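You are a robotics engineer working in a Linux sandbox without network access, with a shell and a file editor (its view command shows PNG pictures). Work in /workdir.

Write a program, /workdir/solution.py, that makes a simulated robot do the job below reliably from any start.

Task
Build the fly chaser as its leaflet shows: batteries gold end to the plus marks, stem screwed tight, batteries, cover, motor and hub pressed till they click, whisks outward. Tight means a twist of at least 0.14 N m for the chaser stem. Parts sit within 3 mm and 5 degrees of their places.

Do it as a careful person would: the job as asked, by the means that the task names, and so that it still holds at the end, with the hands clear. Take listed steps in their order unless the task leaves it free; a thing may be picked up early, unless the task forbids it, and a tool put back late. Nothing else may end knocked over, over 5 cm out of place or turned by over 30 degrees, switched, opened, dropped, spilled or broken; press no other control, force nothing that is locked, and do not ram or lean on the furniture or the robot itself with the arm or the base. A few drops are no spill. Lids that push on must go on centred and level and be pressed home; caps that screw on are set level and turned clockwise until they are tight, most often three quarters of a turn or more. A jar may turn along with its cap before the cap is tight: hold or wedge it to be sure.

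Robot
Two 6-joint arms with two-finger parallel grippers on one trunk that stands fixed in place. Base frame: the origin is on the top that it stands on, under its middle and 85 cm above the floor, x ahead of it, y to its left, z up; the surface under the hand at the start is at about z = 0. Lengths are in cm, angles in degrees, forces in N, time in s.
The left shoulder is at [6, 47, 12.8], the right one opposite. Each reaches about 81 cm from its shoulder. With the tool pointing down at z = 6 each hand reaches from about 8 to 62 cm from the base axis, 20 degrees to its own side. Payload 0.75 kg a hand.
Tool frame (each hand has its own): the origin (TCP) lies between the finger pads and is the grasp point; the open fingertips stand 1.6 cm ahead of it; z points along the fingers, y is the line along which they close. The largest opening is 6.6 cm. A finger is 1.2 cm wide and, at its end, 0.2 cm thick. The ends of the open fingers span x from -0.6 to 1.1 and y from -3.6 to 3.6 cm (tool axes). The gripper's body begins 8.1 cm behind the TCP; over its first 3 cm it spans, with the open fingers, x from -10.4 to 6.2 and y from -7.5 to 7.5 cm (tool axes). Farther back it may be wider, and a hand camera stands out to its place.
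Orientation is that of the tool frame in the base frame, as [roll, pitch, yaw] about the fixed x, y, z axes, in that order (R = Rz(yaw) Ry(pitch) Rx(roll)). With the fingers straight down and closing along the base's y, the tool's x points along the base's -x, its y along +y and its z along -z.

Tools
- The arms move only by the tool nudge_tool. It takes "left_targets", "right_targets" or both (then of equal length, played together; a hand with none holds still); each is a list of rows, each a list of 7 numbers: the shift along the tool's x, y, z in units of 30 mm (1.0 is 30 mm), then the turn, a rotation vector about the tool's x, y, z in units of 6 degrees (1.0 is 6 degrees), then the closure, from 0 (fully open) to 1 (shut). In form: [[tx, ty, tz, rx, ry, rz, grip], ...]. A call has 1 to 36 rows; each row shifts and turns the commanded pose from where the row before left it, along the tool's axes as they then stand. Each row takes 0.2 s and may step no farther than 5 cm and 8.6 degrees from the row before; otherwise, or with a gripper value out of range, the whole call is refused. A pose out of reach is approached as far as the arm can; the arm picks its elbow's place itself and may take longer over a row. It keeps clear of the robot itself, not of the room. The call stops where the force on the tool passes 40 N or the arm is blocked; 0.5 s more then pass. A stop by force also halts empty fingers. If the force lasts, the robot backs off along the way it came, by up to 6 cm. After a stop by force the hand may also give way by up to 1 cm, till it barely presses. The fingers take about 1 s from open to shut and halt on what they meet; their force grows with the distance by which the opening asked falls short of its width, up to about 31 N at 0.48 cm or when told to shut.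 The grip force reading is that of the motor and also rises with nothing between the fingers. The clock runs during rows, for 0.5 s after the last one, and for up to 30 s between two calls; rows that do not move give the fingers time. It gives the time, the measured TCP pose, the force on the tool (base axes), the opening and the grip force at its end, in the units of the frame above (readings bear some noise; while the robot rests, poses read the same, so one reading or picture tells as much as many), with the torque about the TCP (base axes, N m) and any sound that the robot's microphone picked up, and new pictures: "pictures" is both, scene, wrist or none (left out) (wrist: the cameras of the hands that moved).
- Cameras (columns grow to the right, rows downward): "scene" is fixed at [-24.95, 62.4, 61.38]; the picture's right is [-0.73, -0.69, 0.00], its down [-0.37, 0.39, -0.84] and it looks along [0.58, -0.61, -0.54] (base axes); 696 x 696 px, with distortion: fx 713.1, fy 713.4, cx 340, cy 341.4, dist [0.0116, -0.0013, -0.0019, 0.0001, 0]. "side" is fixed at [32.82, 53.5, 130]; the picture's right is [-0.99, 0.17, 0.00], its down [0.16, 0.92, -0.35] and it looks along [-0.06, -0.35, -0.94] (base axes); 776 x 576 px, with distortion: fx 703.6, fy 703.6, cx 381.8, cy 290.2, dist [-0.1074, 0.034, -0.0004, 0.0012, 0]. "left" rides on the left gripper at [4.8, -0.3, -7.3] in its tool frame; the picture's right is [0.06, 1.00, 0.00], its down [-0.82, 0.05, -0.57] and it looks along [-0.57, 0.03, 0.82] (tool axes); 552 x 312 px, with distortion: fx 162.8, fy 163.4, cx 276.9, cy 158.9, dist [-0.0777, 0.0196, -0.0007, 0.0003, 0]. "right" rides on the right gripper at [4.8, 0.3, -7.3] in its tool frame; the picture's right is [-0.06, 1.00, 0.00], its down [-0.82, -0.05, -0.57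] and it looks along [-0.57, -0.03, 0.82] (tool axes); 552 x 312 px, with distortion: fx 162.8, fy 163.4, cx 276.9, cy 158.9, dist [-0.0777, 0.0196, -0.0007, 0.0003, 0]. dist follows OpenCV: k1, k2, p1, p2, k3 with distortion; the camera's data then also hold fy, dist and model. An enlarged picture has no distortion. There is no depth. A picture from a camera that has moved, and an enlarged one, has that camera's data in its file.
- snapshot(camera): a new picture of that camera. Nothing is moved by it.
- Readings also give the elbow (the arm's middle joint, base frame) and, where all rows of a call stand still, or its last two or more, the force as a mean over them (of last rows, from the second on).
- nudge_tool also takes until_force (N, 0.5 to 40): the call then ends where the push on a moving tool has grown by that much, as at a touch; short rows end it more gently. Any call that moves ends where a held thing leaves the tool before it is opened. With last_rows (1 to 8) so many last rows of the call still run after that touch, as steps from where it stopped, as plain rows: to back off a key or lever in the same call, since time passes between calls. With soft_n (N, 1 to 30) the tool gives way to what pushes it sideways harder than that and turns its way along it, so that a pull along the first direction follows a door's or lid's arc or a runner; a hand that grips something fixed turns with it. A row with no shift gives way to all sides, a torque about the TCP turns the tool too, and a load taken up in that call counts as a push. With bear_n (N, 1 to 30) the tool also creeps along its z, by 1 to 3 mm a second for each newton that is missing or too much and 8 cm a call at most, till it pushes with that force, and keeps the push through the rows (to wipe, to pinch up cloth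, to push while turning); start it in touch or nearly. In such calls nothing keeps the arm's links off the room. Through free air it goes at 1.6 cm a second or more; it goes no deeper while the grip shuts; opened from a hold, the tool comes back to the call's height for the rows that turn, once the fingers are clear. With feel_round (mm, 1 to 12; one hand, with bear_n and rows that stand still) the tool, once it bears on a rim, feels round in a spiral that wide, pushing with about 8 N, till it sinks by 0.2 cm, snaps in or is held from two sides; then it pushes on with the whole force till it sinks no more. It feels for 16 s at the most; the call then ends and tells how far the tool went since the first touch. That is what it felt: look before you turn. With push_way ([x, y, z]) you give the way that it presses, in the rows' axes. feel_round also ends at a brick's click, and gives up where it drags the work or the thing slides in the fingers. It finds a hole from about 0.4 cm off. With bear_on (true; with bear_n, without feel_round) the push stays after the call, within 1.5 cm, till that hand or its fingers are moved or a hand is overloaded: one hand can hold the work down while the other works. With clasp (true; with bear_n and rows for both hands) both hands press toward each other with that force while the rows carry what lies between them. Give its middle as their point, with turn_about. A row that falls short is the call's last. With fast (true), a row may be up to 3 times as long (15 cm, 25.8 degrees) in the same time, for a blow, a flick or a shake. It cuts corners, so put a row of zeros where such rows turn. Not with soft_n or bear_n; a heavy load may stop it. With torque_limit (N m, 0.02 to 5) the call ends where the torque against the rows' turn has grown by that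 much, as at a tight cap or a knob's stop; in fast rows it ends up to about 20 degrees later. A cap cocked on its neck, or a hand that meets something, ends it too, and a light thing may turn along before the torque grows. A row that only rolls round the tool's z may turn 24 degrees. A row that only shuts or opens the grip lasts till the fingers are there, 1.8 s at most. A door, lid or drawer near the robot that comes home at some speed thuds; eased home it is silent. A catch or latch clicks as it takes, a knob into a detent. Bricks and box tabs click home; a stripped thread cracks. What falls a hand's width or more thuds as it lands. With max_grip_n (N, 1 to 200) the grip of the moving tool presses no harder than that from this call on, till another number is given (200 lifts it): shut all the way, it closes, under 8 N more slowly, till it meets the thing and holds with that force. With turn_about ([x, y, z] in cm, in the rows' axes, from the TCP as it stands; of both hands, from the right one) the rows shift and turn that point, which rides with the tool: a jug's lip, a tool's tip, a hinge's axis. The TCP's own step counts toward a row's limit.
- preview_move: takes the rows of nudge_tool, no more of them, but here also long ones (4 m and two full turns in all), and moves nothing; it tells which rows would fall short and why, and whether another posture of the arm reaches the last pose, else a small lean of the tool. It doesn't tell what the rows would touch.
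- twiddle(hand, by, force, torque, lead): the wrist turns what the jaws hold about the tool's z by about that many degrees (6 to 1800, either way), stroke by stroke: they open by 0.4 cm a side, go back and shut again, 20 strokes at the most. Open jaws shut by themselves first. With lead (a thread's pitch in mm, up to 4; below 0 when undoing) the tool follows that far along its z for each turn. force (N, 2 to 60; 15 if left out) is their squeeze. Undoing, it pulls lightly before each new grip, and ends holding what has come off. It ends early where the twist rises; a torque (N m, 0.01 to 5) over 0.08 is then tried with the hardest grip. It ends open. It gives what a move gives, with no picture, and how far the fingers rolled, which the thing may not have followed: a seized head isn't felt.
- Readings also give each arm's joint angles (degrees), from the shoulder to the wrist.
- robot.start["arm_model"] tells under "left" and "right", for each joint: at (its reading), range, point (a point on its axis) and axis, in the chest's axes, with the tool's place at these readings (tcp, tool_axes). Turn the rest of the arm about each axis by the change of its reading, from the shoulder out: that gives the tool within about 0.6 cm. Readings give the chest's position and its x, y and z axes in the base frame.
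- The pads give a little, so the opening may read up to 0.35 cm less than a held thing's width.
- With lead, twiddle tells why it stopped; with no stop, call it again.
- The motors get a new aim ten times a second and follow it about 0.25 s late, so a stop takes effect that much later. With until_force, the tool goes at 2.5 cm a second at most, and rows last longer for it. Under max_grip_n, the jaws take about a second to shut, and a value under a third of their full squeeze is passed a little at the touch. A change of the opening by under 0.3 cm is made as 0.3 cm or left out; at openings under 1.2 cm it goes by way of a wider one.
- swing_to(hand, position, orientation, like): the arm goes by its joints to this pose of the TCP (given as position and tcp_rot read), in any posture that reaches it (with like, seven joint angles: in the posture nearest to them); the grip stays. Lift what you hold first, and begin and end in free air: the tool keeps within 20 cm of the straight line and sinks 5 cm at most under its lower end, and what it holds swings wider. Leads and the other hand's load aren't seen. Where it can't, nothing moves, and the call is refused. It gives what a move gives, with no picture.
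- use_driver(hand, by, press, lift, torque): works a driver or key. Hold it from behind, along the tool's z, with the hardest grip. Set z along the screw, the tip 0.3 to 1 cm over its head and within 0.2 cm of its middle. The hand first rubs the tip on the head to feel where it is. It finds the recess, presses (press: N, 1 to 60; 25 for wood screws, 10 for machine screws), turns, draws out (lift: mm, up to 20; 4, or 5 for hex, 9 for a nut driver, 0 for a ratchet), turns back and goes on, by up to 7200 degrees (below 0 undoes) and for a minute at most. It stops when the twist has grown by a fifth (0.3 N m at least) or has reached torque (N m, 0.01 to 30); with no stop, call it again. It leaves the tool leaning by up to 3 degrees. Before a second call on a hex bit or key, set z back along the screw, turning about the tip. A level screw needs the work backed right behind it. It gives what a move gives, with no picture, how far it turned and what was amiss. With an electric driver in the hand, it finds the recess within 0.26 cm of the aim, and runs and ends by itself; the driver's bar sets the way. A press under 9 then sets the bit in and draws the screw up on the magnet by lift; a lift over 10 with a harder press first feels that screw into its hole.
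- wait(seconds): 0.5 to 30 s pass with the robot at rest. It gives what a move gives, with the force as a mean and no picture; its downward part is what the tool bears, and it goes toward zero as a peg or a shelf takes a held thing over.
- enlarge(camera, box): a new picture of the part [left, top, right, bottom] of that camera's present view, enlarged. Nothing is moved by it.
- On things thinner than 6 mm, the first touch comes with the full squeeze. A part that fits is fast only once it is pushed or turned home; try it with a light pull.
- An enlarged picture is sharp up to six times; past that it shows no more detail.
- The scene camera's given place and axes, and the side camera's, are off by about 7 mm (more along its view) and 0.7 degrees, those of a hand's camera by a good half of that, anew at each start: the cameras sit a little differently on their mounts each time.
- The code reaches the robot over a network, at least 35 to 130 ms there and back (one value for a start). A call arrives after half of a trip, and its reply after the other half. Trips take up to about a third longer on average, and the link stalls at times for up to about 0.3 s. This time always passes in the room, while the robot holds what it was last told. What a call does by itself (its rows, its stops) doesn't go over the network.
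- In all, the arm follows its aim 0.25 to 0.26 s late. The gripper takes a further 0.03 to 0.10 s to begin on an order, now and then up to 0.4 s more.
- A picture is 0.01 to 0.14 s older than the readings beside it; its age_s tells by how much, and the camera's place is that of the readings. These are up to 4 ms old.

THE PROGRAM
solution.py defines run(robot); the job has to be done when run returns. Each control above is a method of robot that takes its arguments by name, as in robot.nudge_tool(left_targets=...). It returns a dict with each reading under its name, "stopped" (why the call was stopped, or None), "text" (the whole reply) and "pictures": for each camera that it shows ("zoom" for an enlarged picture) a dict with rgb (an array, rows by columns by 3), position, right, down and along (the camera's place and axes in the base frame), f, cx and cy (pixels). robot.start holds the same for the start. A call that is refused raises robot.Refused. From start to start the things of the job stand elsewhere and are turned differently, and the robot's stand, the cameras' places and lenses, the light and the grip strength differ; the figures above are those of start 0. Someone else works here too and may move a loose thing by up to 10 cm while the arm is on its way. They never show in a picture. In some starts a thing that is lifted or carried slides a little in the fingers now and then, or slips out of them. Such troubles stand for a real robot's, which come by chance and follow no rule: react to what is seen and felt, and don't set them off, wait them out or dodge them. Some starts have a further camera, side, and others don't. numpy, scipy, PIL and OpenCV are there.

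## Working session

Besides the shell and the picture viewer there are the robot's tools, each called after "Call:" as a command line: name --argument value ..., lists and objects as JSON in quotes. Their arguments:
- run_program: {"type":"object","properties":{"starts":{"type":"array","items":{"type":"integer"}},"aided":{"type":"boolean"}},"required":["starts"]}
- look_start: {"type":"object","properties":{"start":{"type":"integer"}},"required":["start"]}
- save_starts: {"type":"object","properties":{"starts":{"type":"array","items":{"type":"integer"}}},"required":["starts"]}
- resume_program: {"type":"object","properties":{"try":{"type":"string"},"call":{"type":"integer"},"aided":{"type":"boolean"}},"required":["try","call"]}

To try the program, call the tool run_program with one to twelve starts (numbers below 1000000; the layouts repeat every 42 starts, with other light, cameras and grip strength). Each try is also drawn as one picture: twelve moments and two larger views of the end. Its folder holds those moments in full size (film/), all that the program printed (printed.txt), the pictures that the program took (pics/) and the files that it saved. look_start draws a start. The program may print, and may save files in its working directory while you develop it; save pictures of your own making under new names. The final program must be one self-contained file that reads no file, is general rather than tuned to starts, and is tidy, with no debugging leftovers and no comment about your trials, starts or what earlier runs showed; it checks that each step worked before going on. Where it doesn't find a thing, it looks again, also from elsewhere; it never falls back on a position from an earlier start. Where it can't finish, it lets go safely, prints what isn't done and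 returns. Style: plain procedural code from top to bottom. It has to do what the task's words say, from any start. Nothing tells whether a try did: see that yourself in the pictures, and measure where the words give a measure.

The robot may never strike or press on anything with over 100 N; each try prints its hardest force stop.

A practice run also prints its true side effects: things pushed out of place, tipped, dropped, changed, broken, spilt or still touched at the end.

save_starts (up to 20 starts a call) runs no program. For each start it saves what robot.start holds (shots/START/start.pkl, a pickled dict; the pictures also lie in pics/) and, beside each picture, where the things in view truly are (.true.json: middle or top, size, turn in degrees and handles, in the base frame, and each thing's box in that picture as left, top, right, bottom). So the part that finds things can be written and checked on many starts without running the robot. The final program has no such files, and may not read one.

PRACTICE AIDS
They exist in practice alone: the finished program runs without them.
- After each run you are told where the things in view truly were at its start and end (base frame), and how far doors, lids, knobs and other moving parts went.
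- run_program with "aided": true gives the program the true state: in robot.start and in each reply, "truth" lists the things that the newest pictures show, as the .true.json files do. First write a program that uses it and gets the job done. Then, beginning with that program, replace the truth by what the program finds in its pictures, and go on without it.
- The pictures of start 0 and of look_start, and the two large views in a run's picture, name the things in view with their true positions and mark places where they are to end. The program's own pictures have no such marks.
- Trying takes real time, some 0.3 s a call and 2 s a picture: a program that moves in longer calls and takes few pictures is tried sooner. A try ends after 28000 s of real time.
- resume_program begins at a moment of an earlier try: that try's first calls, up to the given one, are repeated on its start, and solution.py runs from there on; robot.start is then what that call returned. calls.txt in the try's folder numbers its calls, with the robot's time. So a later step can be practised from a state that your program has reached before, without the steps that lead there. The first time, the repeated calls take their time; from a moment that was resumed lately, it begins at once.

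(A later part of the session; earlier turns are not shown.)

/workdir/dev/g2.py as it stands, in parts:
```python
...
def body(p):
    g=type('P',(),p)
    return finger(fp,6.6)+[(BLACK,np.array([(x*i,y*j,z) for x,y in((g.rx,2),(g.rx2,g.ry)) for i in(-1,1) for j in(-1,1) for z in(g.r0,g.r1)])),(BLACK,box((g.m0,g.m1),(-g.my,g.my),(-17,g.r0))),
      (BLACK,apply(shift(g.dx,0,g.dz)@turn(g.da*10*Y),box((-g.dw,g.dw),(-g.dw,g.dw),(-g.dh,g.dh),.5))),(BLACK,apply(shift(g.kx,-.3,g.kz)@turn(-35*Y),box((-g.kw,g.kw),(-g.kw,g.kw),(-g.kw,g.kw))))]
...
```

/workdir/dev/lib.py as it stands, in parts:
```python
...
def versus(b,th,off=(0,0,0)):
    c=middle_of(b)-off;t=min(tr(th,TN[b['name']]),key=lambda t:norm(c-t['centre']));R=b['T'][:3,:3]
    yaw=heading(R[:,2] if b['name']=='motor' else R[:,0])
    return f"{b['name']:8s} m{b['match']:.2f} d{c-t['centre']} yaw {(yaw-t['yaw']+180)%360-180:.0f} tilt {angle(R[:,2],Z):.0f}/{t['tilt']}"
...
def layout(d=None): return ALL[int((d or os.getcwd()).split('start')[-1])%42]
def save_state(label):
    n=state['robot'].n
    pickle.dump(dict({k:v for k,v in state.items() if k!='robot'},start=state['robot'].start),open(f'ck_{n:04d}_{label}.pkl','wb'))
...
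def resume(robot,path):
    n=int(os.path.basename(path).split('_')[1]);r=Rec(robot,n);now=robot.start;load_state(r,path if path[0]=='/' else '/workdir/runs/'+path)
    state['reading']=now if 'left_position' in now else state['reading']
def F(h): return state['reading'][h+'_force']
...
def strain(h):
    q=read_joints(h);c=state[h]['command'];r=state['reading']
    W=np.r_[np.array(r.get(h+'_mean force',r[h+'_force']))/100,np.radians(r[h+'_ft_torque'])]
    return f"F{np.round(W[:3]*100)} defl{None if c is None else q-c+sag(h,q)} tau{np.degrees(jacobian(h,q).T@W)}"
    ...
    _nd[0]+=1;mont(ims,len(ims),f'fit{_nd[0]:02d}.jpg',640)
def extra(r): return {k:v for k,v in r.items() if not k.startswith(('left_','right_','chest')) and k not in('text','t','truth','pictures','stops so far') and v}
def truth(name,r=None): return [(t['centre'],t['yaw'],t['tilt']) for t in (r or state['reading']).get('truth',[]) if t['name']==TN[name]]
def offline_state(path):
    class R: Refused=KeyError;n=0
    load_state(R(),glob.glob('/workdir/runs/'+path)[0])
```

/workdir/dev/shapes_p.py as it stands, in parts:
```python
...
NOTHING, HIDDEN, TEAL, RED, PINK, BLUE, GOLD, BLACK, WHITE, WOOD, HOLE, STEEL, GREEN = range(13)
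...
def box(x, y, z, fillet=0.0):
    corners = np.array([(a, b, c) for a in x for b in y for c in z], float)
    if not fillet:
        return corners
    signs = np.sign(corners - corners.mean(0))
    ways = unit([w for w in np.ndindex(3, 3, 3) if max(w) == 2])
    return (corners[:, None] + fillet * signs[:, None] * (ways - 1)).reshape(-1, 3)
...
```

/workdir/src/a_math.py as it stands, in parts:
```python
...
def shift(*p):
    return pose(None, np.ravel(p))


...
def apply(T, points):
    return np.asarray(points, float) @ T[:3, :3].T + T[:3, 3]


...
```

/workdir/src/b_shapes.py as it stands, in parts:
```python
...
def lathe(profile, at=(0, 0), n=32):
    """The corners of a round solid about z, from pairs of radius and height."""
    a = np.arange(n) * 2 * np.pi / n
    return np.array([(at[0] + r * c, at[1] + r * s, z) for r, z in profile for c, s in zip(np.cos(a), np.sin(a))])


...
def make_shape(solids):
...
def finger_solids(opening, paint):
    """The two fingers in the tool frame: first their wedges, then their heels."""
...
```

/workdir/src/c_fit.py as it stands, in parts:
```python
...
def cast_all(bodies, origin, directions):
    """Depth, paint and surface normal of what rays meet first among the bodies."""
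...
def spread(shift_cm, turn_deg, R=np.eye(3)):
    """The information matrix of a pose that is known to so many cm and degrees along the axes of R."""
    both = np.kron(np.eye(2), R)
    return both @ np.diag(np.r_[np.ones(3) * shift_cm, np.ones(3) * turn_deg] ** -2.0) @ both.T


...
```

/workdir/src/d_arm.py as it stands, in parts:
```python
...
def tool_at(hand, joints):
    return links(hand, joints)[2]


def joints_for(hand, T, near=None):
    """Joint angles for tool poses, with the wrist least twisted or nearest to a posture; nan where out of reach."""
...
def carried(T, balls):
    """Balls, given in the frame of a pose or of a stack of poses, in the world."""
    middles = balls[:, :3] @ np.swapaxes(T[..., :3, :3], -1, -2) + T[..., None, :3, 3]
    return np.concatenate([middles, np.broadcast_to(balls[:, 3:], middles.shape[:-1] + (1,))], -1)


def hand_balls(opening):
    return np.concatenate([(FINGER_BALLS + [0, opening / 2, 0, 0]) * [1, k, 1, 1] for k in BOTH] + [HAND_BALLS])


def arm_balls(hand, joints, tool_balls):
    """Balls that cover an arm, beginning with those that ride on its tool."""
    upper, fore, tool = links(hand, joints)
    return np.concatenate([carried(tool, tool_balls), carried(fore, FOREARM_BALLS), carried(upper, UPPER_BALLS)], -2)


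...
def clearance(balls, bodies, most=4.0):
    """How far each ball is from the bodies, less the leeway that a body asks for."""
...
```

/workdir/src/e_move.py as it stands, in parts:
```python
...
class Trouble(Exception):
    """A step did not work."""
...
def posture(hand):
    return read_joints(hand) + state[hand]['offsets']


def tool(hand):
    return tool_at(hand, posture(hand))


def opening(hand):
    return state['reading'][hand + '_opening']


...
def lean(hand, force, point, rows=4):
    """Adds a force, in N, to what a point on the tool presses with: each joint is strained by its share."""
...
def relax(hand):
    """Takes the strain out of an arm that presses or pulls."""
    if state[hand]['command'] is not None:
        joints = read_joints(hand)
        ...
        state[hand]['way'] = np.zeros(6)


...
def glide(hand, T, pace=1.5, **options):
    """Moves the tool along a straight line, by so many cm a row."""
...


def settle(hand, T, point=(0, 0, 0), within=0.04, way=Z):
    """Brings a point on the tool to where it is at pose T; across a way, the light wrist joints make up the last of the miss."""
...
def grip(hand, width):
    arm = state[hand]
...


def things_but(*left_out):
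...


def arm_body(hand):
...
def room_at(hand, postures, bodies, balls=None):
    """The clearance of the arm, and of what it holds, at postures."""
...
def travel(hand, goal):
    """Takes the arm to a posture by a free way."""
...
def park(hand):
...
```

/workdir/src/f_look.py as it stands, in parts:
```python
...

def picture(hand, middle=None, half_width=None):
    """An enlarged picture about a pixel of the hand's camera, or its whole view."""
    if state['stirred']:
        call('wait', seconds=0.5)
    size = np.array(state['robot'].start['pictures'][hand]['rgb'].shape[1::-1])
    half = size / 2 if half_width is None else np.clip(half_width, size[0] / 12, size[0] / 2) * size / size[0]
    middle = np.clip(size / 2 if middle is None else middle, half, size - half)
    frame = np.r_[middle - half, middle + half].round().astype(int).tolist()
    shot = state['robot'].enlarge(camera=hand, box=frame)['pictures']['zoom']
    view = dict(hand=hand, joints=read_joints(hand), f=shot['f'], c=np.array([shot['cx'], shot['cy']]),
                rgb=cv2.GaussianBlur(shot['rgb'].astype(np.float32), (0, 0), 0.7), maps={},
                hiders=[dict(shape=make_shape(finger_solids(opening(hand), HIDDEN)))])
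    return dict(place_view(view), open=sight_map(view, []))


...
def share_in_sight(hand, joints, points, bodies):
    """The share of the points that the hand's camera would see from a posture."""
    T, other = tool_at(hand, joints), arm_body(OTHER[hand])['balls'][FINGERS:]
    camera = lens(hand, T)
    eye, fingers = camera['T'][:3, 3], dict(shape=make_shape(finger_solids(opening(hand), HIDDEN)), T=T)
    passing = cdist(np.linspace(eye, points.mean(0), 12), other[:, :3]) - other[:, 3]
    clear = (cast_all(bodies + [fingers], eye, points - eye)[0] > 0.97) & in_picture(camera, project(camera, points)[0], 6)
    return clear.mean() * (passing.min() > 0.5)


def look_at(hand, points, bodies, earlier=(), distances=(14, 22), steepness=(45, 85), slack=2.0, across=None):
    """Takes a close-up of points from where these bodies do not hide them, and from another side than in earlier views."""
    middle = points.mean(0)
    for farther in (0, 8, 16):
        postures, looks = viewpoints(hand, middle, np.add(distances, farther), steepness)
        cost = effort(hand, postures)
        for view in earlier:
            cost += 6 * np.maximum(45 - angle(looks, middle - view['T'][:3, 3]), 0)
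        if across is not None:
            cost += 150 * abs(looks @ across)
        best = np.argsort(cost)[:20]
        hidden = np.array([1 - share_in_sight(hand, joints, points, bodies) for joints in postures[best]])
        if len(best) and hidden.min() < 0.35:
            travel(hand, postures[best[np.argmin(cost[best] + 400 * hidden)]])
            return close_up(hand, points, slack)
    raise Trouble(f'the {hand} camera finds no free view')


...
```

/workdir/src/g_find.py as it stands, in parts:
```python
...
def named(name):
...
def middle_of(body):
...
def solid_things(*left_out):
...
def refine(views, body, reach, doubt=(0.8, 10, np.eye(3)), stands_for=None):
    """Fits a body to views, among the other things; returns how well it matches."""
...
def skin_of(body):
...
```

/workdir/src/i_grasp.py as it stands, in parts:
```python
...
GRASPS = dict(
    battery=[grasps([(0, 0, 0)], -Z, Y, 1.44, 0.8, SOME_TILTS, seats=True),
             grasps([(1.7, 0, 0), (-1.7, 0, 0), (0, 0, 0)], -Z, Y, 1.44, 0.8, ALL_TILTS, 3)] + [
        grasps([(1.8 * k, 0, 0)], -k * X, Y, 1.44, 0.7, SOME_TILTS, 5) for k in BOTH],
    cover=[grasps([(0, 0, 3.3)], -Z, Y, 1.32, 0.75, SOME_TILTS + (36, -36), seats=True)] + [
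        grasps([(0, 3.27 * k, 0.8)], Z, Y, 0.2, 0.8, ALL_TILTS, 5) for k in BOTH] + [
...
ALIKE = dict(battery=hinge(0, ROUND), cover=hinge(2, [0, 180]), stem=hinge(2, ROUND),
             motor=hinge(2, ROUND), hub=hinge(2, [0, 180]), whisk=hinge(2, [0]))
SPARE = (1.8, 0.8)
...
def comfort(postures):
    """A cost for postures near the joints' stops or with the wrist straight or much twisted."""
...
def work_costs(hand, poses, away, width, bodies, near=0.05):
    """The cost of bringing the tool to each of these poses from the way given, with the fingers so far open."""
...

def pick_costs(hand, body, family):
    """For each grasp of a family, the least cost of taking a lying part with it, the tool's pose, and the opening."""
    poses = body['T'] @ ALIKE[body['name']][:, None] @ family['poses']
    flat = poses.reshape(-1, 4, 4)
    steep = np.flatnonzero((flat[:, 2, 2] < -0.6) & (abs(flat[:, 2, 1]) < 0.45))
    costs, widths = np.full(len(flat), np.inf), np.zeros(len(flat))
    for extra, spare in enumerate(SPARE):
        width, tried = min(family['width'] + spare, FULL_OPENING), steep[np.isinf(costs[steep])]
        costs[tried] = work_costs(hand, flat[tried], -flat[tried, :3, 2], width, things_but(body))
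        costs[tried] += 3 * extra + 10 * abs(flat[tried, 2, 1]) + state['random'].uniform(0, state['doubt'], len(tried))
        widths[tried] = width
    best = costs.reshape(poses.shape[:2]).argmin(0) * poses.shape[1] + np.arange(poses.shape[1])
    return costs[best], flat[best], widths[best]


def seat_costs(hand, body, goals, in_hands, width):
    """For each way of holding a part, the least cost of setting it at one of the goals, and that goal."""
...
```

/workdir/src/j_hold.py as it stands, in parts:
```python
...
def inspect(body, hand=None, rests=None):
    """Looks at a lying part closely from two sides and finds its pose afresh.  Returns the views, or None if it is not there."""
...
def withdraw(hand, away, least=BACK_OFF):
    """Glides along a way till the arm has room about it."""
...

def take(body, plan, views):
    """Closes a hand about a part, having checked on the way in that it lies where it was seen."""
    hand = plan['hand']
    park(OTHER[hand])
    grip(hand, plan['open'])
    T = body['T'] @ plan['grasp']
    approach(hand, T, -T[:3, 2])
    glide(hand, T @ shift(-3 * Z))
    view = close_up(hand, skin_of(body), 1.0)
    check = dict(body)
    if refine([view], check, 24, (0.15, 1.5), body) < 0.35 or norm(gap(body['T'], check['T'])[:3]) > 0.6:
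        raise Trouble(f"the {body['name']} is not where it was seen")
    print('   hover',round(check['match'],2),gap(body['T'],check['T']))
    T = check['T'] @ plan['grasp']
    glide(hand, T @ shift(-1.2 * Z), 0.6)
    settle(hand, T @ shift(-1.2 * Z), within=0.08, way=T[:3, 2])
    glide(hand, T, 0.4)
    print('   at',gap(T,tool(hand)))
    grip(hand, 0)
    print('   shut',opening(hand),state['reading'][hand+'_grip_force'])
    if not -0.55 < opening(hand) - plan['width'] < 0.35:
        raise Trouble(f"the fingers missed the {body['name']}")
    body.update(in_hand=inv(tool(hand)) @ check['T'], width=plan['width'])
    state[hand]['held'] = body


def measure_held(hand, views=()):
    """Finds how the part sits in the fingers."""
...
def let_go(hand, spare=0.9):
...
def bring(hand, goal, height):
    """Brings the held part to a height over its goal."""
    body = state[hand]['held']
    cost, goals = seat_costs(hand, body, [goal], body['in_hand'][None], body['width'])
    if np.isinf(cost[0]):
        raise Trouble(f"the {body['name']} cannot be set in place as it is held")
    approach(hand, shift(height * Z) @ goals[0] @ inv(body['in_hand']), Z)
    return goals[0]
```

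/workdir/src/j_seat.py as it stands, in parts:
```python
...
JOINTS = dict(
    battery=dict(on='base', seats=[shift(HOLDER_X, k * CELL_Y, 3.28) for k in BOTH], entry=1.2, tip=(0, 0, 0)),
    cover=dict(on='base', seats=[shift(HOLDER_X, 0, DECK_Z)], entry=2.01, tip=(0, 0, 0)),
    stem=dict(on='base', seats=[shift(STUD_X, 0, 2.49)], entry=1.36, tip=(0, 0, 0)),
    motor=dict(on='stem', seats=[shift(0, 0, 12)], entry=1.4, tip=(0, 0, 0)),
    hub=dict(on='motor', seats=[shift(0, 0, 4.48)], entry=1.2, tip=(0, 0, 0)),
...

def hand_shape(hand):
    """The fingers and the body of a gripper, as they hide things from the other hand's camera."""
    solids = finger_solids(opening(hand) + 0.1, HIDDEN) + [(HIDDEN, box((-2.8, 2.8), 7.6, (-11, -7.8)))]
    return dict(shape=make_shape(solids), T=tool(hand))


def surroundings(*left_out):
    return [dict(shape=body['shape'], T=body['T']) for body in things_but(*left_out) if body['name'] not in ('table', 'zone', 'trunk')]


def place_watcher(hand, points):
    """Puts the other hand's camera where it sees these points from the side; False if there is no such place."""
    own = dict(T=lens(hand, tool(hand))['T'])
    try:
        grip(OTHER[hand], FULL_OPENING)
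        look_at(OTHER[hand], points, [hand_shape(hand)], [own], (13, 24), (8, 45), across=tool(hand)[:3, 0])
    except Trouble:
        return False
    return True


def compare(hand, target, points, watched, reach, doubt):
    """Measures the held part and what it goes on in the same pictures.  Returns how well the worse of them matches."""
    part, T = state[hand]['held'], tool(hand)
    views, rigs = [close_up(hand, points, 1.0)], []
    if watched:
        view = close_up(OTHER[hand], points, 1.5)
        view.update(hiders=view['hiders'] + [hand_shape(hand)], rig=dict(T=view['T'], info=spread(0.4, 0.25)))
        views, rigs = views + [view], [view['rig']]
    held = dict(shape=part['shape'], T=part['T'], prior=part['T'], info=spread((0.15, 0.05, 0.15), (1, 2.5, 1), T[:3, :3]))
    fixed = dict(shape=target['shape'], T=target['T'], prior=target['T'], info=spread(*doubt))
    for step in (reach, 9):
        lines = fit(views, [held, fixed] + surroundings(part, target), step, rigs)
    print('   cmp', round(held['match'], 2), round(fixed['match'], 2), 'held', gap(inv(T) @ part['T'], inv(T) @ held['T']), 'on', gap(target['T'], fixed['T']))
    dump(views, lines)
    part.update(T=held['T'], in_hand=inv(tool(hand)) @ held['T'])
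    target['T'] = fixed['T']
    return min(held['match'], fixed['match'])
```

Call:
resume_program --try "023_start18" --call 99 --aided true

```text
start 18: the program crashed; ended at 89 s after 7 calls; force stops 0; side effects: none; picture: runs/024_start18/film.png
truly, at the start (base frame, cm): fly chaser base middle [29.7, 2.5, 2.9], turned 115.0 degrees; pink fly whisk middle [32.2, 22.4, 2.4], turned -90.0 degrees; pink fly whisk middle [43.5, 20.4, 0.9], turned -70.0 degrees; chaser battery middle [23.1, 35.1, 0.7], turned -14.0 degrees; chaser battery middle [24.8, 21.6, 1.7], turned -89.0 degrees; battery cover middle [23.1, -15.7, 2.8], turned -27.0 degrees; chaser stem middle [37.7, -14.0, 7.5], turned 90.0 degrees; motor head middle [40.3, 5.4, 2.4], turned -134.0 degrees; red rotor hub middle [23.0, -24.9, 1.6], turned 140.0 degrees; market dial scale pan middle [62.9, 24.2, 20.3], slid to -0.0 (shut 0.0, open 1.6); cookie can lid middle [26.8, 39.2, 0.2], turned 93.0 degrees; market dial scale middle [62.6, 24.3, 8.5], turned -101.0 degrees; small parts board middle [32.2, 1.0, 1.6], turned -90.0 degrees; label printer roll cover middle [58.3, 42.0, 10.4], turned to -0.0 degrees (shut 0.0, open 100.0); label printer middle [53.2, 42.0, 5.1], turned -90.0 degrees; empty cookie can middle [27.0, 49.0, 5.0], turned 90.0 degrees
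truly, at the end (base frame, cm): fly chaser base middle [29.7, 2.5, 2.9], turned 115.0 degrees; pink fly whisk middle [32.2, 22.4, 2.4], turned -90.0 degrees; pink fly whisk middle [43.5, 20.4, 0.9], turned -70.0 degrees; chaser battery middle [23.1, 35.1, 0.7], turned -14.0 degrees; chaser battery middle [24.8, 21.6, 1.7], turned -89.0 degrees; battery cover middle [23.1, -15.7, 2.8], turned -27.0 degrees; chaser stem middle [37.7, -14.0, 7.5], turned 90.0 degrees; motor head middle [40.3, 5.4, 2.4], turned -134.0 degrees; red rotor hub middle [23.0, -24.9, 1.6], turned 140.0 degrees; cookie can lid middle [26.8, 39.2, 0.2], turned 93.0 degrees; empty cookie can middle [27.0, 49.0, 5.0], turned 90.0 degrees; cookie can lid middle [27.0, 60.0, 10.2], turned 90.0 degrees; cashew cookie middle [27.0, 60.0, 4.3], turned 90.0 degrees; full cookie can middle [27.0, 60.0, 5.0], turned 90.0 degrees; cashew cookie middle [27.0, 60.0, 3.4], turned 90.0 degrees; cashew cookie middle [27.0, 60.0, 2.5], turned 90.0 degrees
truly, parts that move: market dial scale pan slides from 0 (shut) to 16 (open) mm: -0 at the start, -0 to -0 on the way, -0 at the end; label printer roll cover turns from 0 (shut) to 100 (open) degrees: -0 at the start, -0 to -0 on the way, -0 at the end; can seamer lifting lever turns from 0 (shut) to 50 (open) degrees: 0 at the start, 0 to 0 on the way, 0 at the end; impulse bag sealer press arm turns from -24 (shut) to 0 (open) degrees: -24 at the start, -24 to -24 on the way, -24 at the end
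battery  m0.84 d[-1.07  0.11  0.17] yaw 0 tilt 9/124
Traceback (most recent call last):
  File "solution.py", line 6, in run
    plan=direct_plan(b,[base['T']@J['seats'][1]]);print(plan['hand'],plan['cost']);h=plan['hand']
                                                        ~~~~^^^^^^^^
TypeError: 'NoneType' object is not subscriptable
```

```bash
cd /workdir; cat > dev/pl.py <<'E'
exec(open('/workdir/dev/lib.py').read())
for s in sys.argv[1:]:
  offline_state(f'*_start{s}/ck*stock*');base=named('base')[0];T=dict(base=base['T'])
  for n,J in JOINTS.items():
    T[n]=T[J['on']]@J['seats'][0]
    for b in named(n):
        o=[]
        for h in HANDS:
            state['things_all']=state['things']
            pc=[pick_costs(h,b,f)[0].min().round(1) for f in GRASPS[n]]
            f=GRASPS[n][0];sc=seat_costs(h,b,[T[n]],np.linalg.inv(f['poses']),f['width'])[0].min().round(1)
            o.append(f'{h} pick {np.array(pc)} seat {sc}')
        print(s,n,middle_of(b),*o)
E
python dev/pl.py 18 20
```

```text
18 battery [22.02 35.31  0.79] left pick [3.7 1.3 inf inf] seat nan right pick [inf inf inf inf] seat nan
18 battery [23.73 21.84  1.8 ] left pick [0.1 0.1 inf inf] seat nan right pick [inf 1.1 inf inf] seat nan
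18 cover [ 22.02 -15.52   2.67] left pick [0.3 inf inf inf inf] seat nan right pick [0.1 inf inf inf inf] seat nan
18 stem [ 36.63 -13.84   7.53] left pick [inf  0.] seat 0.0 right pick [0. 0.] seat nan
18 motor [39.15  5.63  2.65] left pick [inf 0.2] seat 0.0 right pick [inf 2.3] seat nan
18 hub [ 21.9  -24.71   1.74] left pick [inf inf inf inf inf inf] seat 0.0 right pick [inf 1.3 inf inf inf inf] seat nan
18 whisk [31.06 22.58  2.75] left pick [0.5 inf inf 0.5 inf inf inf] seat nan right pick [inf inf inf inf inf inf inf] seat nan
18 whisk [42.44 20.65  1.1 ] left pick [0.4 inf inf 0.4 inf inf inf] seat nan right pick [inf inf inf inf inf inf inf] seat nan
20 battery [21.57 28.68  1.62] left pick [0.5 0.2 inf inf] seat 0.8 right pick [inf 9.4 inf inf] seat nan
20 battery [36.76 41.2   0.76] left pick [2.6 2.3 inf inf] seat 0.8 right pick [inf inf inf inf] seat nan
20 cover [ 23.32 -11.72   2.92] left pick [inf inf inf inf inf] seat 0.6 right pick [0.1 inf inf inf inf] seat nan
20 stem [37.1  -8.47  7.57] left pick [inf  0.] seat 0.6 right pick [0. 0.] seat 0.5
20 motor [ 40.7  -13.66   2.43] left pick [inf inf] seat nan right pick [inf 1.6] seat nan
20 hub [ 26.84 -21.72   1.57] left pick [inf inf inf inf inf inf] seat 0.8 right pick [inf inf 1.1 1.2 inf inf] seat nan
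20 whisk [23.33 38.88  0.73] left pick [7.  inf inf 6.5 inf inf inf] seat 0.8 right pick [inf inf inf inf inf inf inf] seat nan
20 whisk [40.99 22.72  0.85] left pick [ 0. inf inf  1. inf inf inf] seat 0.8 right pick [inf inf inf inf inf inf inf] seat nan
```

```bash
cd /workdir; python - <<'E'
p='src/i_grasp.py';s=open(p).read()
s=s[:s.index('def pick_costs')]+'''def picks(hand, body, family):
    """The ways of taking a lying part with the grasps of a family."""
    holds = (ALIKE[body['name']][:, None] @ family['poses']).reshape(-1, 4, 4)
    poses = body['T'] @ holds
    steep = np.flatnonzero((poses[:, 2, 2] < -0.6) & (abs(poses[:, 2, 1]) < 0.45))
    costs, widths = np.full(len(poses), np.inf), np.zeros(len(poses))
    for extra, spare in enumerate(SPARE):
        width, tried = min(family['width'] + spare, FULL_OPENING), steep[np.isinf(costs[steep])]
        costs[tried] = work_costs(hand, poses[tried], -poses[tried, :3, 2], width, things_but(body))
        costs[tried] += 3 * extra + 10 * abs(poses[tried, 2, 1]) + state['random'].uniform(0, state['doubt'], len(tried))
        widths[tried] = width
    count = len(family['costs'])
    best = costs.reshape(-1, count).argmin(0) * count + np.arange(count)
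    return [dict(hand=hand, cost=costs[k] + cost, grasp=holds[k], open=widths[k], width=family['width'], seats=family['seats'])
            for k, cost in zip(best, family['costs']) if np.isfinite(costs[k])]


def seat_costs(hand, body, goals, grasps, width):
    """For each grasp, the least cost of setting a part at one of the goals, and that goal."""
    goals = (np.array(goals)[:, None] @ ALIKE[body['name']]).reshape(-1, 4, 4)
    poses = goals[:, None] @ grasps
    flat = poses.reshape(-1, 4, 4)
    costs = np.full(len(flat), np.inf)
    level = np.flatnonzero((abs(flat[:, 2, 1]) < 0.25) & (flat[:, 2, 2] < -0.5))
    costs[level] = work_costs(hand, flat[level], Z, width + 0.5, things_but(body), -0.12) + 20 * abs(flat[level, 2, 1])
    costs[level] += np.nan_to_num(abs(joints_for(hand, flat[level])[:, 5])) / 120
    costs = costs.reshape(poses.shape[:2])
    return costs.min(0), goals[costs.argmin(0)]


def offers(hand, body, goals):
    """The grasps that a hand may take a part over with: those that set it at a goal or, without goals, the others."""
    found = []
    for family in GRASPS[body['name']]:
        if family['seats'] == (goals is not None):
            costs = family['costs'] + (seat_costs(hand, body, goals, family['poses'], family['width'])[0] if goals else 0)
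            found += [dict(hand=hand, cost=cost, grasp=alike @ grasp, open=min(family['width'] + SPARE[0], FULL_OPENING),
                           width=family['width'], seats=family['seats'])
                      for grasp, cost in zip(family['poses'], costs) if np.isfinite(cost) for alike in ALIKE[body['name']]]
    return found


def meetings(hold, body, takes):
    """Yields the ways for the other hand to take a part from this hold, the best first; each tells the giver's posture."""
    giver, taker, random = hold['hand'], OTHER[hold['hand']], state['random']
    takes = [take for take in takes if take['grasp'][:3, 2] @ hold['grasp'][:3, 2] < 0.5]
    takes = sorted(takes, key=lambda take: take['cost'] + random.uniform(0, 4))[:250]
    giving = [dict(balls=carried(hold['grasp'] @ shift(-back * Z), hand_balls(hold['width'] + spare))) for back, spare in ((0, 0), (1.5, 1))]
    room = np.array([clearance(carried(take['grasp'], hand_balls(take['open'])), giving).min() for take in takes])
    takes = [dict(take, cost=take['cost'] + 12 * max(0.6 - r, 0)) for take, r in zip(takes, room) if r > 0.15]
    if not takes:
        return
    places = np.zeros((4000, 4, 4)) + np.eye(4)
    places[:, :3, :3] = Rotation.random(len(places), random_state=random).as_matrix()
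    places[:, :3, 3] = random.uniform((16, -22, 16), (38, 22, 32), (len(places), 3))
    postures = joints_for(giver, places @ hold['grasp'])
    costs = comfort(postures) + abs(places[:, 1, 3]) / 20
    keep = np.flatnonzero(costs < 6)[:400]
    skin = carried(inv(hold['grasp']), body['shape']['skin'])
    keep = keep[room_at(giver, postures[keep], things_but(body), np.vstack([hand_balls(hold['width']), skin])) > 3.5]
    poses = places[keep, None] @ np.array([take['grasp'] for take in takes])
    costs = costs[keep, None] + comfort(joints_for(taker, poses)) + [take['cost'] for take in takes] + 2 * poses[..., 2, 2]
    for k in np.argsort(costs, axis=None)[:80]:
        i, j = divmod(k, len(takes))
        T, own, joints = poses[i, j][None], (places[keep[i]] @ hold['grasp'])[None], postures[keep[i]]
        bodies = things_but(body) + [dict(balls=arm_balls(giver, joints, hand_balls(hold['width'])))]
        cost = costs[i, j] + work_costs(taker, T, -T[:, :3, 2], takes[j]['open'], bodies)[0]
        if np.isfinite(cost):
            bodies[-1] = dict(balls=arm_balls(taker, joints_for(taker, T[0]), hand_balls(takes[j]['width'])))
            if np.isfinite(work_costs(giver, own, -own[:, :3, 2], hold['width'] + 1, bodies)[0]):
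                yield dict(takes[j], cost=cost, posture=joints)


def way_on(hold, body, goals, passes):
    """The cost of setting a held part in place after so many handovers, and the first of them."""
    if passes == 0:
        return seat_costs(hold['hand'], body, goals, hold['grasp'][None], hold['width'])[0][0] if hold['seats'] else np.inf, None
    takes = offers(OTHER[hold['hand']], body, goals if passes == 1 else None)
    for meeting in islice(meetings(hold, body, takes), 0, 40, 5):
        cost = 0 if passes == 1 else way_on(meeting, body, goals, 1)[0]
        if np.isfinite(cost):
            return meeting['cost'] + cost + 12, meeting
    return np.inf, None


def choose_pick(body, goals):
    """The best way to take a lying part so that it can be set at one of the goals."""
    holds = sorted((hold for hand in HANDS for family in GRASPS[body['name']] for hold in picks(hand, body, family)),
                   key=lambda hold: hold['cost'])
    finishers, best = [hand for hand in HANDS if offers(hand, body, goals)], dict(cost=np.inf)
    for passes in range(3):
        fitting = [hold for hold in holds if (OTHER[hold['hand']] if passes == 1 else hold['hand']) in finishers]
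        good = 0
        for hold in fitting[:40 if passes else None]:
            if hold['cost'] + 12 * passes < best['cost'] and (good < 3 or not passes):
                cost = hold['cost'] + way_on(hold, body, goals, passes)[0]
                good, best = good + np.isfinite(cost), min(best, dict(hold, cost=cost), key=lambda plan: plan['cost'])
    if np.isinf(best['cost']):
        raise Trouble(f"no grasp brings the {body['name']} to its place")
    return best
'''
open(p,'w').write(s)
E
cat > dev/pl.py <<'E'
exec(open('/workdir/dev/lib.py').read())
def plans():
  base=named('base')[0];T=dict(base=base['T'])
  for n,J in JOINTS.items():
    T[n]=T[J['on']]@J['seats'][0]
    for b in named(n):
        t=time.time();G=[T[n]]
        try:
            p=choose_pick(b,G);ps=[k for k in range(3) if np.isfinite(way_on(p,b,G,k)[0])][:1]
            o=f"{p['hand']} cost {p['cost']:.1f} passes {ps} at {(p['grasp']@shift(0,0,1.58))[:3,3]} z {p['grasp'][:3,2]} open {p['open']-p['width']:.1f}"
        except Trouble as e:o=str(e)
        print(s,n,middle_of(b).round(),o,round(time.time()-t,1))
for s in sys.argv[1:]:
  offline_state(f'*_start{s}/ck*stock*');plans()
E
python dev/pl.py 0 18 20 35
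```

```text
0 battery [23. 29.  2.] left cost 17.6 passes [0] at [ 0.12  0.   -0.42] z [-0.21  0.   -0.98] open 0.8 1.7
0 battery [48. 34.  1.] no grasp brings the battery to its place 0.5
0 cover [ 22. -14.   3.] right cost 0.9 passes [0] at [-0.2   0.    2.55] z [ 0.  0. -1.] open 1.8 0.9
0 stem [ 38. -14.   8.] right cost 0.5 passes [0] at [-0.02 -0.2   9.5 ] z [ 0.  0. -1.] open 1.8 1.6
0 motor [ 46. -15.   2.] right cost 26.1 passes [1] at [-0.04 -0.4   2.  ] z [-0.1  -0.99  0.  ] open 0.8 3.9
0 hub [ 29. -23.   2.] right cost 3.3 passes [0] at [ 0.2 -0.   0.2] z [ 0.  0. -1.] open 1.8 0.6
0 whisk [33. 30.  2.] left cost 18.0 passes [1] at [ 3.3 -0.7  1. ] z [ 0. -1.  0.] open 1.8 1.3
0 whisk [40. 16.  2.] left cost 24.0 passes [1] at [4.48 0.   0.46] z [-0.41  0.   -0.91] open 1.8 2.8
18 battery [22. 35.  1.] left cost 12.5 passes [0] at [-0.2  -0.1  -0.49] z [ 0.   -0.21 -0.98] open 1.8 1.4
18 battery [24. 22.  2.] left cost 1.3 passes [0] at [-0.2  0.  -0.5] z [ 0.  0. -1.] open 1.8 2.3
18 cover [ 22. -16.   3.] right cost 0.6 passes [0] at [-0.2   0.    2.55] z [ 0.  0. -1.] open 1.8 0.8
18 stem [ 37. -14.   8.] left cost 33.3 passes [2] at [ 0.37 -0.16  5.25] z [ 0.61 -0.27 -0.74] open 1.8 5.4
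18 motor [39.  6.  3.] left cost 16.3 passes [1] at [-0.31 -0.95  1.  ] z [-0.31 -0.95  0.  ] open 1.8 3.1
18 hub [ 22. -25.   2.] right cost 17.6 passes [1] at [2.19 0.   1.32] z [-0.21  0.    0.98] open 1.8 1.7
18 whisk [31. 23.  3.] left cost 1.1 passes [0] at [-0.2  0.   0.2] z [ 0.  0. -1.] open 1.8 0.7
18 whisk [42. 21.  1.] left cost 0.4 passes [0] at [-0.2  0.   0.2] z [ 0.  0. -1.] open 1.8 0.7
20 battery [22. 29.  2.] left cost 6.8 passes [0] at [ 0.12 -0.17 -0.38] z [-0.21 -0.4  -0.89] open 1.8 1.9
20 battery [37. 41.  1.] left cost 4.7 passes [0] at [-0.2  -0.1  -0.49] z [ 0.   -0.21 -0.98] open 1.8 2.2
20 cover [ 23. -12.   3.] right cost 0.6 passes [0] at [ 0.2  -0.    2.55] z [ 0.  0. -1.] open 1.8 0.9
20 stem [37. -8.  8.] right cost 0.5 passes [0] at [0.16 0.12 9.5 ] z [ 0.  0. -1.] open 1.8 1.8
20 motor [ 41. -14.   2.] right cost 18.5 passes [1] at [ 0.09 -0.83  1.35] z [ 0.1  -0.91  0.41] open 1.8 3.4
20 hub [ 27. -22.   2.] right cost 20.8 passes [1] at [ 2.3 -0.6  0.8] z [ 0. -1.  0.] open 1.8 1.0
20 whisk [23. 39.  1.] left cost 11.4 passes [0] at [0.2 0.  0.2] z [ 0.  0. -1.] open 1.8 0.6
20 whisk [41. 23.  1.] left cost 5.0 passes [0] at [-0.05  0.    0.44] z [-0.59  0.   -0.81] open 1.8 0.5
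35 battery [19. 32.  2.] left cost 13.1 passes [0] at [ 0.2  0.  -0.5] z [ 0.  0. -1.] open 1.8 1.7
35 battery [23. 26.  2.] left cost 5.5 passes [0] at [ 0.2   0.1  -0.49] z [ 0.    0.21 -0.98] open 1.8 1.8
35 cover [ 21. -10.   3.] right cost 0.7 passes [0] at [-0.2   0.    2.55] z [ 0.  0. -1.] open 1.8 0.7
35 stem [37. -9.  7.] right cost 2.3 passes [0] at [ 0.18 -0.08  9.5 ] z [ 0.  0. -1.] open 1.8 1.1
35 motor [ 36. -21.   2.] right cost 16.4 passes [1] at [-0.1  -0.99  1.4 ] z [-0.1  -0.99  0.  ] open 1.8 2.8
35 hub [ 28. -27.   1.] right cost 22.6 passes [1] at [-1.9 -0.6  0.8] z [-0. -1.  0.] open 1.8 1.0
35 whisk [32. 27.  3.] left cost 2.5 passes [0] at [0.2 0.  0.2] z [ 0.  0. -1.] open 1.8 0.5
35 whisk [38. 27.  2.] left cost 2.2 passes [0] at [0.2 0.  0.2] z [ 0.  0. -1.] open 1.8 0.5
```

```bash
cd /workdir; python - <<'E'
p='src/f_look.py';s=open(p).read()
s=s.replace("""                hiders=[dict(shape=make_shape(finger_solids(opening(hand), HIDDEN)))])
""","""                hiders=[dict(shape=make_shape(finger_solids(opening(hand), HIDDEN))), hand_shape(OTHER[hand])])
""")
s=s.replace('''def picture(hand,''','''def hand_shape(hand):
    """The fingers and the body of a gripper, as they hide things from the other hand's camera."""
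    solids = finger_solids(opening(hand), HIDDEN) + [(HIDDEN, box(2.8, 7.6, (-11, -7.8))), (HIDDEN, lathe([(3.5, -11), (3.5, -22)], n=8))]
    return dict(shape=make_shape(solids), T=tool(hand))


def picture(hand,''')
s=s.replace("cast_all(bodies + [fingers], eye, points - eye)","cast_all(bodies + [fingers, hand_shape(OTHER[hand])], eye, points - eye)")
s=s.replace("""    T, other = tool_at(hand, joints), arm_body(OTHER[hand])['balls'][FINGERS:]""","""    T, other = tool_at(hand, joints), arm_body(OTHER[hand])['balls'][FINGERS + 14:]""")
s=s.replace("""        if len(best) and hidden.min() < 0.35:""","""        if len(best) and hidden.min() < most_hidden:""").replace("slack=2.0, across=None):","slack=2.0, across=None, most_hidden=0.35):")
open(p,'w').write(s)
p='src/j_seat.py';s=open(p).read()
a=s.index('def hand_shape');b=s.index('def surroundings')
s=s[:a]+s[b:]
s=s.replace("look_at(OTHER[hand], points, [hand_shape(hand)], [own], (13, 24), (8, 45), across=tool(hand)[:3, 0])","look_at(OTHER[hand], points, [], [own], (13, 24), (8, 45), across=tool(hand)[:3, 0], most_hidden=0.6)")
s=s.replace("view.update(hiders=view['hiders'] + [hand_shape(hand)], rig=dict(T=view['T'], info=spread(0.4, 0.25)))","view['rig'] = dict(T=view['T'], info=spread(0.4, 0.25))")
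open(p,'w').write(s)
p='src/j_hold.py';s=open(p).read()
s=s.replace("""def take(body, plan, views):""","def take(body, plan):").replace("""    hand = plan['hand']
    park(OTHER[hand])
""","""    hand = plan['hand']
""").replace("width=plan['width'])","width=plan['width'], seats=plan['seats'])")
s=s.replace("body['in_hand'][None], body['width'])","inv(body['in_hand'])[None], body['width'])")
s+='''

def hold_of(hand):
    body = state[hand]['held']
    return dict(hand=hand, grasp=inv(body['in_hand']), width=body['width'], seats=body['seats'])


def hand_over(giver, meeting):
    """The other hand looks at the held part, takes it, and the giver draws back."""
    taker, body = OTHER[giver], state[giver]['held']
    park(taker)
    travel(giver, meeting['posture'])
    state[giver]['held'], views = None, []
    grip(taker, FULL_OPENING)
    size = np.ptp(body['shape']['points'], axis=0).max()
    for _ in range(2):
        views.append(look_at(taker, skin_of(body), solid_things(body), views, (12 + 0.6 * size, 18 + 0.6 * size), (-20, 85), most_hidden=0.6))
    before = body['T']
    for reach in (30, 8):
        match = refine(views, body, reach, (0.5, 3))
    print('   air', round(match, 2), gap(before, body['T']))
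    take(body, meeting)
    grip(giver, opening(giver) + 1.2)
    withdraw(giver, -tool(giver)[:3, 2])
    park(giver)
'''
open(p,'w').write(s)
E
cat >> dev/lib.py <<'E'
def fetch(b,G):
    V=inspect(b);print(versus(b,layout()))
    plan=choose_pick(b,G);print('plan',plan['hand'],round(plan['cost'],1),plan['grasp'][:3,2]);h=plan['hand']
    park(OTHER[h]);take(b,plan);withdraw(h,Z);measure_held(h)
    while True:
        for passes in range(3):
            cost,m=way_on(hold_of(h),b,G,passes)
            if np.isfinite(cost):break
        if passes==0:return h
        hand_over(h,m);h=OTHER[h];measure_held(h)
def hover(h,target,seat,pts):
    b=state[h]['held'];e=JOINTS[b['name']]['entry'];tip=JOINTS[b['name']]['tip']
    g=bring(h,target['T']@seat,e+1);seat=inv(target['T'])@g
    at=lambda z:target['T']@shift(0,0,z)@seat@inv(b['in_hand'])
    P=lambda:apply(b['in_hand'],tip)
    glide(h,at(e+1.4));pts=apply(target['T']@seat,pts)
    w=place_watcher(h,pts);print('watch',w)
    compare(h,target,pts,w,24,(0.4,1.5))
    glide(h,at(e+.4),.5);settle(h,at(e+.4),P());compare(h,target,pts,w,14,(0.1,.5))
    settle(h,at(e+.3),P());compare(h,target,pts,w,14,(0.1,.5));print('hover miss',gap(at(e+.3)@shift(P()),tool(h)@shift(P())))
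    state['job']=dict(h=h,seat=seat,pts=pts,w=w,target=target)
    return at
def job():
    J=state['job'];h=J['h'];b=state[h]['held'];target=J['target']
    return h,b,target,(lambda z:target['T']@shift(0,0,z)@J['seat']@inv(b['in_hand'])),J
E
cat > solution.py <<'E'
exec(open('/workdir/dev/lib.py').read())
def run(robot):
    resume(robot,glob.glob('/workdir/runs/023_start18/ck*')[0]);th=layout()
    base=named('base')[0];b=min(named('battery'),key=lambda b:b['T'][1,3]);seat=JOINTS['battery']['seats'][1]
    h=fetch(b,[base['T']@seat])
    at=hover(h,base,seat,box(3.5,1.5,(-1,3)));save_state('hover')
    h,b,target,at,J=job()
    r=glide(h,at(0),.25);print(gap(at(0),tool(h)),strain(h),extra(r))
    for k in range(6):
        r=lean(h,-5*base['T'][:3,2],b['in_hand'][:3,3]);print(gap(at(0),tool(h)),strain(h),extra(r))
        if r['stopped']:break
    compare(h,base,J['pts'],J['w'],14,(0.2,2));print(gap(base['T']@J['seat'],b['T']))
    relax(h);let_go(h,.6);withdraw(h,Z);save_state('bat1')
E
```

```text
(no output)
```

Call:
resume_program --try "023_start18" --call 99 --aided true

```text
start 18: the program ran to its end; ended at 143 s after 60 calls; force stops 0; side effects: none; picture: runs/025_start18/film.png
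truly, at the start (base frame, cm): fly chaser base middle [29.7, 2.5, 2.9], turned 115.0 degrees; pink fly whisk middle [32.2, 22.4, 2.4], turned -90.0 degrees; pink fly whisk middle [43.5, 20.4, 0.9], turned -70.0 degrees; chaser battery middle [23.1, 35.1, 0.7], turned -14.0 degrees; chaser battery middle [24.8, 21.6, 1.7], turned -89.0 degrees; battery cover middle [23.1, -15.7, 2.8], turned -27.0 degrees; chaser stem middle [37.7, -14.0, 7.5], turned 90.0 degrees; motor head middle [40.3, 5.4, 2.4], turned -134.0 degrees; red rotor hub middle [23.0, -24.9, 1.6], turned 140.0 degrees; market dial scale pan middle [62.9, 24.2, 20.3], slid to -0.0 (shut 0.0, open 1.6); cookie can lid middle [26.8, 39.2, 0.2], turned 93.0 degrees; market dial scale middle [62.6, 24.3, 8.5], turned -101.0 degrees; small parts board middle [32.2, 1.0, 1.6], turned -90.0 degrees; label printer roll cover middle [58.3, 42.0, 10.4], turned to -0.0 degrees (shut 0.0, open 100.0); label printer middle [53.2, 42.0, 5.1], turned -90.0 degrees; empty cookie can middle [27.0, 49.0, 5.0], turned 90.0 degrees
truly, at the end (base frame, cm): fly chaser base middle [29.7, 2.5, 2.9], turned 115.0 degrees; pink fly whisk middle [32.2, 22.4, 2.4], turned -90.0 degrees; pink fly whisk middle [43.5, 20.4, 0.9], turned -70.0 degrees; chaser battery middle [23.1, 35.1, 0.7], turned -14.0 degrees; chaser battery middle [29.5, -0.9, 4.1], turned 114.0 degrees; battery cover middle [23.1, -15.7, 2.8], turned -27.0 degrees; chaser stem middle [37.7, -14.0, 7.5], turned 90.0 degrees; motor head middle [40.3, 5.4, 2.4], turned -134.0 degrees; red rotor hub middle [23.0, -24.9, 1.6], turned 140.0 degrees; small parts board middle [32.2, 1.0, 1.6], turned -90.0 degrees; fly chaser leaflet middle [56.8, -9.6, 13.3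], turned -92.0 degrees; order card middle [28.0, -37.0, 0.0], turned -90.0 degrees; cookie can lid middle [26.8, 39.2, 0.2], turned 93.0 degrees; market dial scale middle [62.6, 24.3, 8.5], turned -101.0 degrees; market dial scale pan middle [62.9, 24.2, 20.3], slid to -0.0 (shut 0.0, open 1.6)
truly, parts that move: market dial scale pan slides from 0 (shut) to 16 (open) mm: -0 at the start, -0 to -0 on the way, -0 at the end; label printer roll cover turns from 0 (shut) to 100 (open) degrees: -0 at the start, -0 to -0 on the way, -0 at the end; impulse bag sealer press arm turns from -24 (shut) to 0 (open) degrees: -24 at the start, -24 to -24 on the way, -24 at the end; label printer print button slides from 0 (shut) to 2 (open) mm: -0 at the start, -0 to -0 on the way, -0 at the end
battery  m0.69 d[-1.07  0.24  0.1 ] yaw -0 tilt 6/6
plan left 1.3 [ 0.  0. -1.]
   hover 0.78 [-0.02 -0.12  0.19  0.47 -1.35 -0.4 ]
   at [-0.04  0.06 -0.09 -0.18 -0.14 -0.38]
   shut 1.29 32.8
   held 0.72 [-0.01  0.08  0.03 -2.01  0.22  0.56] [0.   0.01 0.01 0.24 1.6  0.2 ]
watch True
   cmp 0.54 0.78 held [-0.    0.02  0.04  0.14 -0.04 -0.83] on [ 0.    0.07  0.2  -0.16 -0.2  -0.14]
   cmp 0.56 0.76 held [-0.   -0.    0.   -0.39  0.05  0.02] on [-0.01  0.01  0.   -0.03 -0.04  0.1 ]
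   cmp 0.44 0.77 held [-0.11  0.02  0.03 -0.22  1.98 -0.53] on [ 0.01 -0.02 -0.01  0.58  0.19  0.1 ]
hover miss [-0.06  0.13 -0.19  1.77  0.52  0.06]
[ 0.    0.    0.09 -0.14 -0.14  0.12] F[  6. -14.   0.] defl[ 0.16  0.78 -0.57 -0.15  0.24  0.08] tau[ 0.17 -1.19 -4.17  0.14 -2.9   0.09] {"left joints allow a turn about the tool's z of": [170.0, -170.0]}
[ 0.    0.01  0.06 -0.51 -0.11  0.27] F[ 2. -5. -1.] defl[ 0.1  -0.18 -0.53  0.1  -0.37  0.08] tau[ 0.24  0.31 -1.03  0.16 -1.03  0.1 ] {"left joints allow a turn about the tool's z of": [170.0, -170.0]}
[-0.02  0.15  0.   -0.13 -0.03  0.25] F[ 3. -7.  9.] defl[ 0.09 -0.87 -0.91  0.04 -0.12  0.08] tau[ 0.15 -5.2  -4.6   0.11 -1.37  0.01] {"left joints allow a turn about the tool's z of": [170.0, -170.0]}
[-0.01  0.12 -0.01 -0.39 -0.06  0.31] F[ 4. -8. 14.] defl[ 0.08 -1.69 -1.15  0.17 -0.52  0.08] tau[-0.19 -7.91 -6.54  0.08 -1.86 -0.01] {"left joints allow a turn about the tool's z of": [170.0, -170.0], 'heard': 'snap'}
[-0.    0.11 -0.02 -0.41 -0.08  0.21] F[ 1. -1. 18.] defl[ 0.08 -2.38 -1.63  0.21 -0.57 -0.01] tau[ 0.07 -9.88 -5.9   0.28 -0.46 -0.04] {"left joints allow a turn about the tool's z of": [170.0, -170.0]}
[-0.    0.09 -0.15 -0.44  0.    0.27] F[-0.  2. 22.] defl[ 0.07 -2.97 -2.05  0.35 -0.76 -0.01] tau[ -0.31 -11.65  -6.29   0.16  -0.15  -0.05] {"left joints allow a turn about the tool's z of": [170.0, -170.0]}
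[-0.02  0.14 -0.38 -0.31  0.16  0.33] F[-2.  2. 24.] defl[ 0.05 -3.53 -2.35  0.48 -0.92 -0.01] tau[  0.4  -12.49  -6.55   0.43   0.12   0.02] {"left joints allow a turn about the tool's z of": [170.0, -170.0]}
   cmp 0.32 0.67 held [-0.11 -0.03 -0.35 -0.18  1.46  0.79] on [-0.02  0.04 -0.08  0.02  0.03  0.01]
[ 0.02 -0.01  0.02  1.07  0.54 -0.5 ]
```

```bash
cd /workdir; cat > dev/m.py <<'E'
import sys,glob,cv2,numpy as np
d=glob.glob(f'/workdir/runs/{sys.argv[1]}*')[0];F=sorted(glob.glob(d+'/fit*.jpg'))
if len(sys.argv)>2:F=[F[int(k)] for k in sys.argv[2:]]
I=[cv2.imread(f) for f in F];W=max(i.shape[1] for i in I)
cv2.imwrite('/workdir/pics/a.jpg',np.vstack([np.pad(i,((0,0),(0,W-i.shape[1]),(0,0))) for i in I]));print(len(F))
E
python dev/m.py 025 0 2 3; sed -i "s/if not k.startswith(('left_','right_','chest'))/if not k.startswith(('left','right','chest'))/" dev/lib.py
```

```text
3
```

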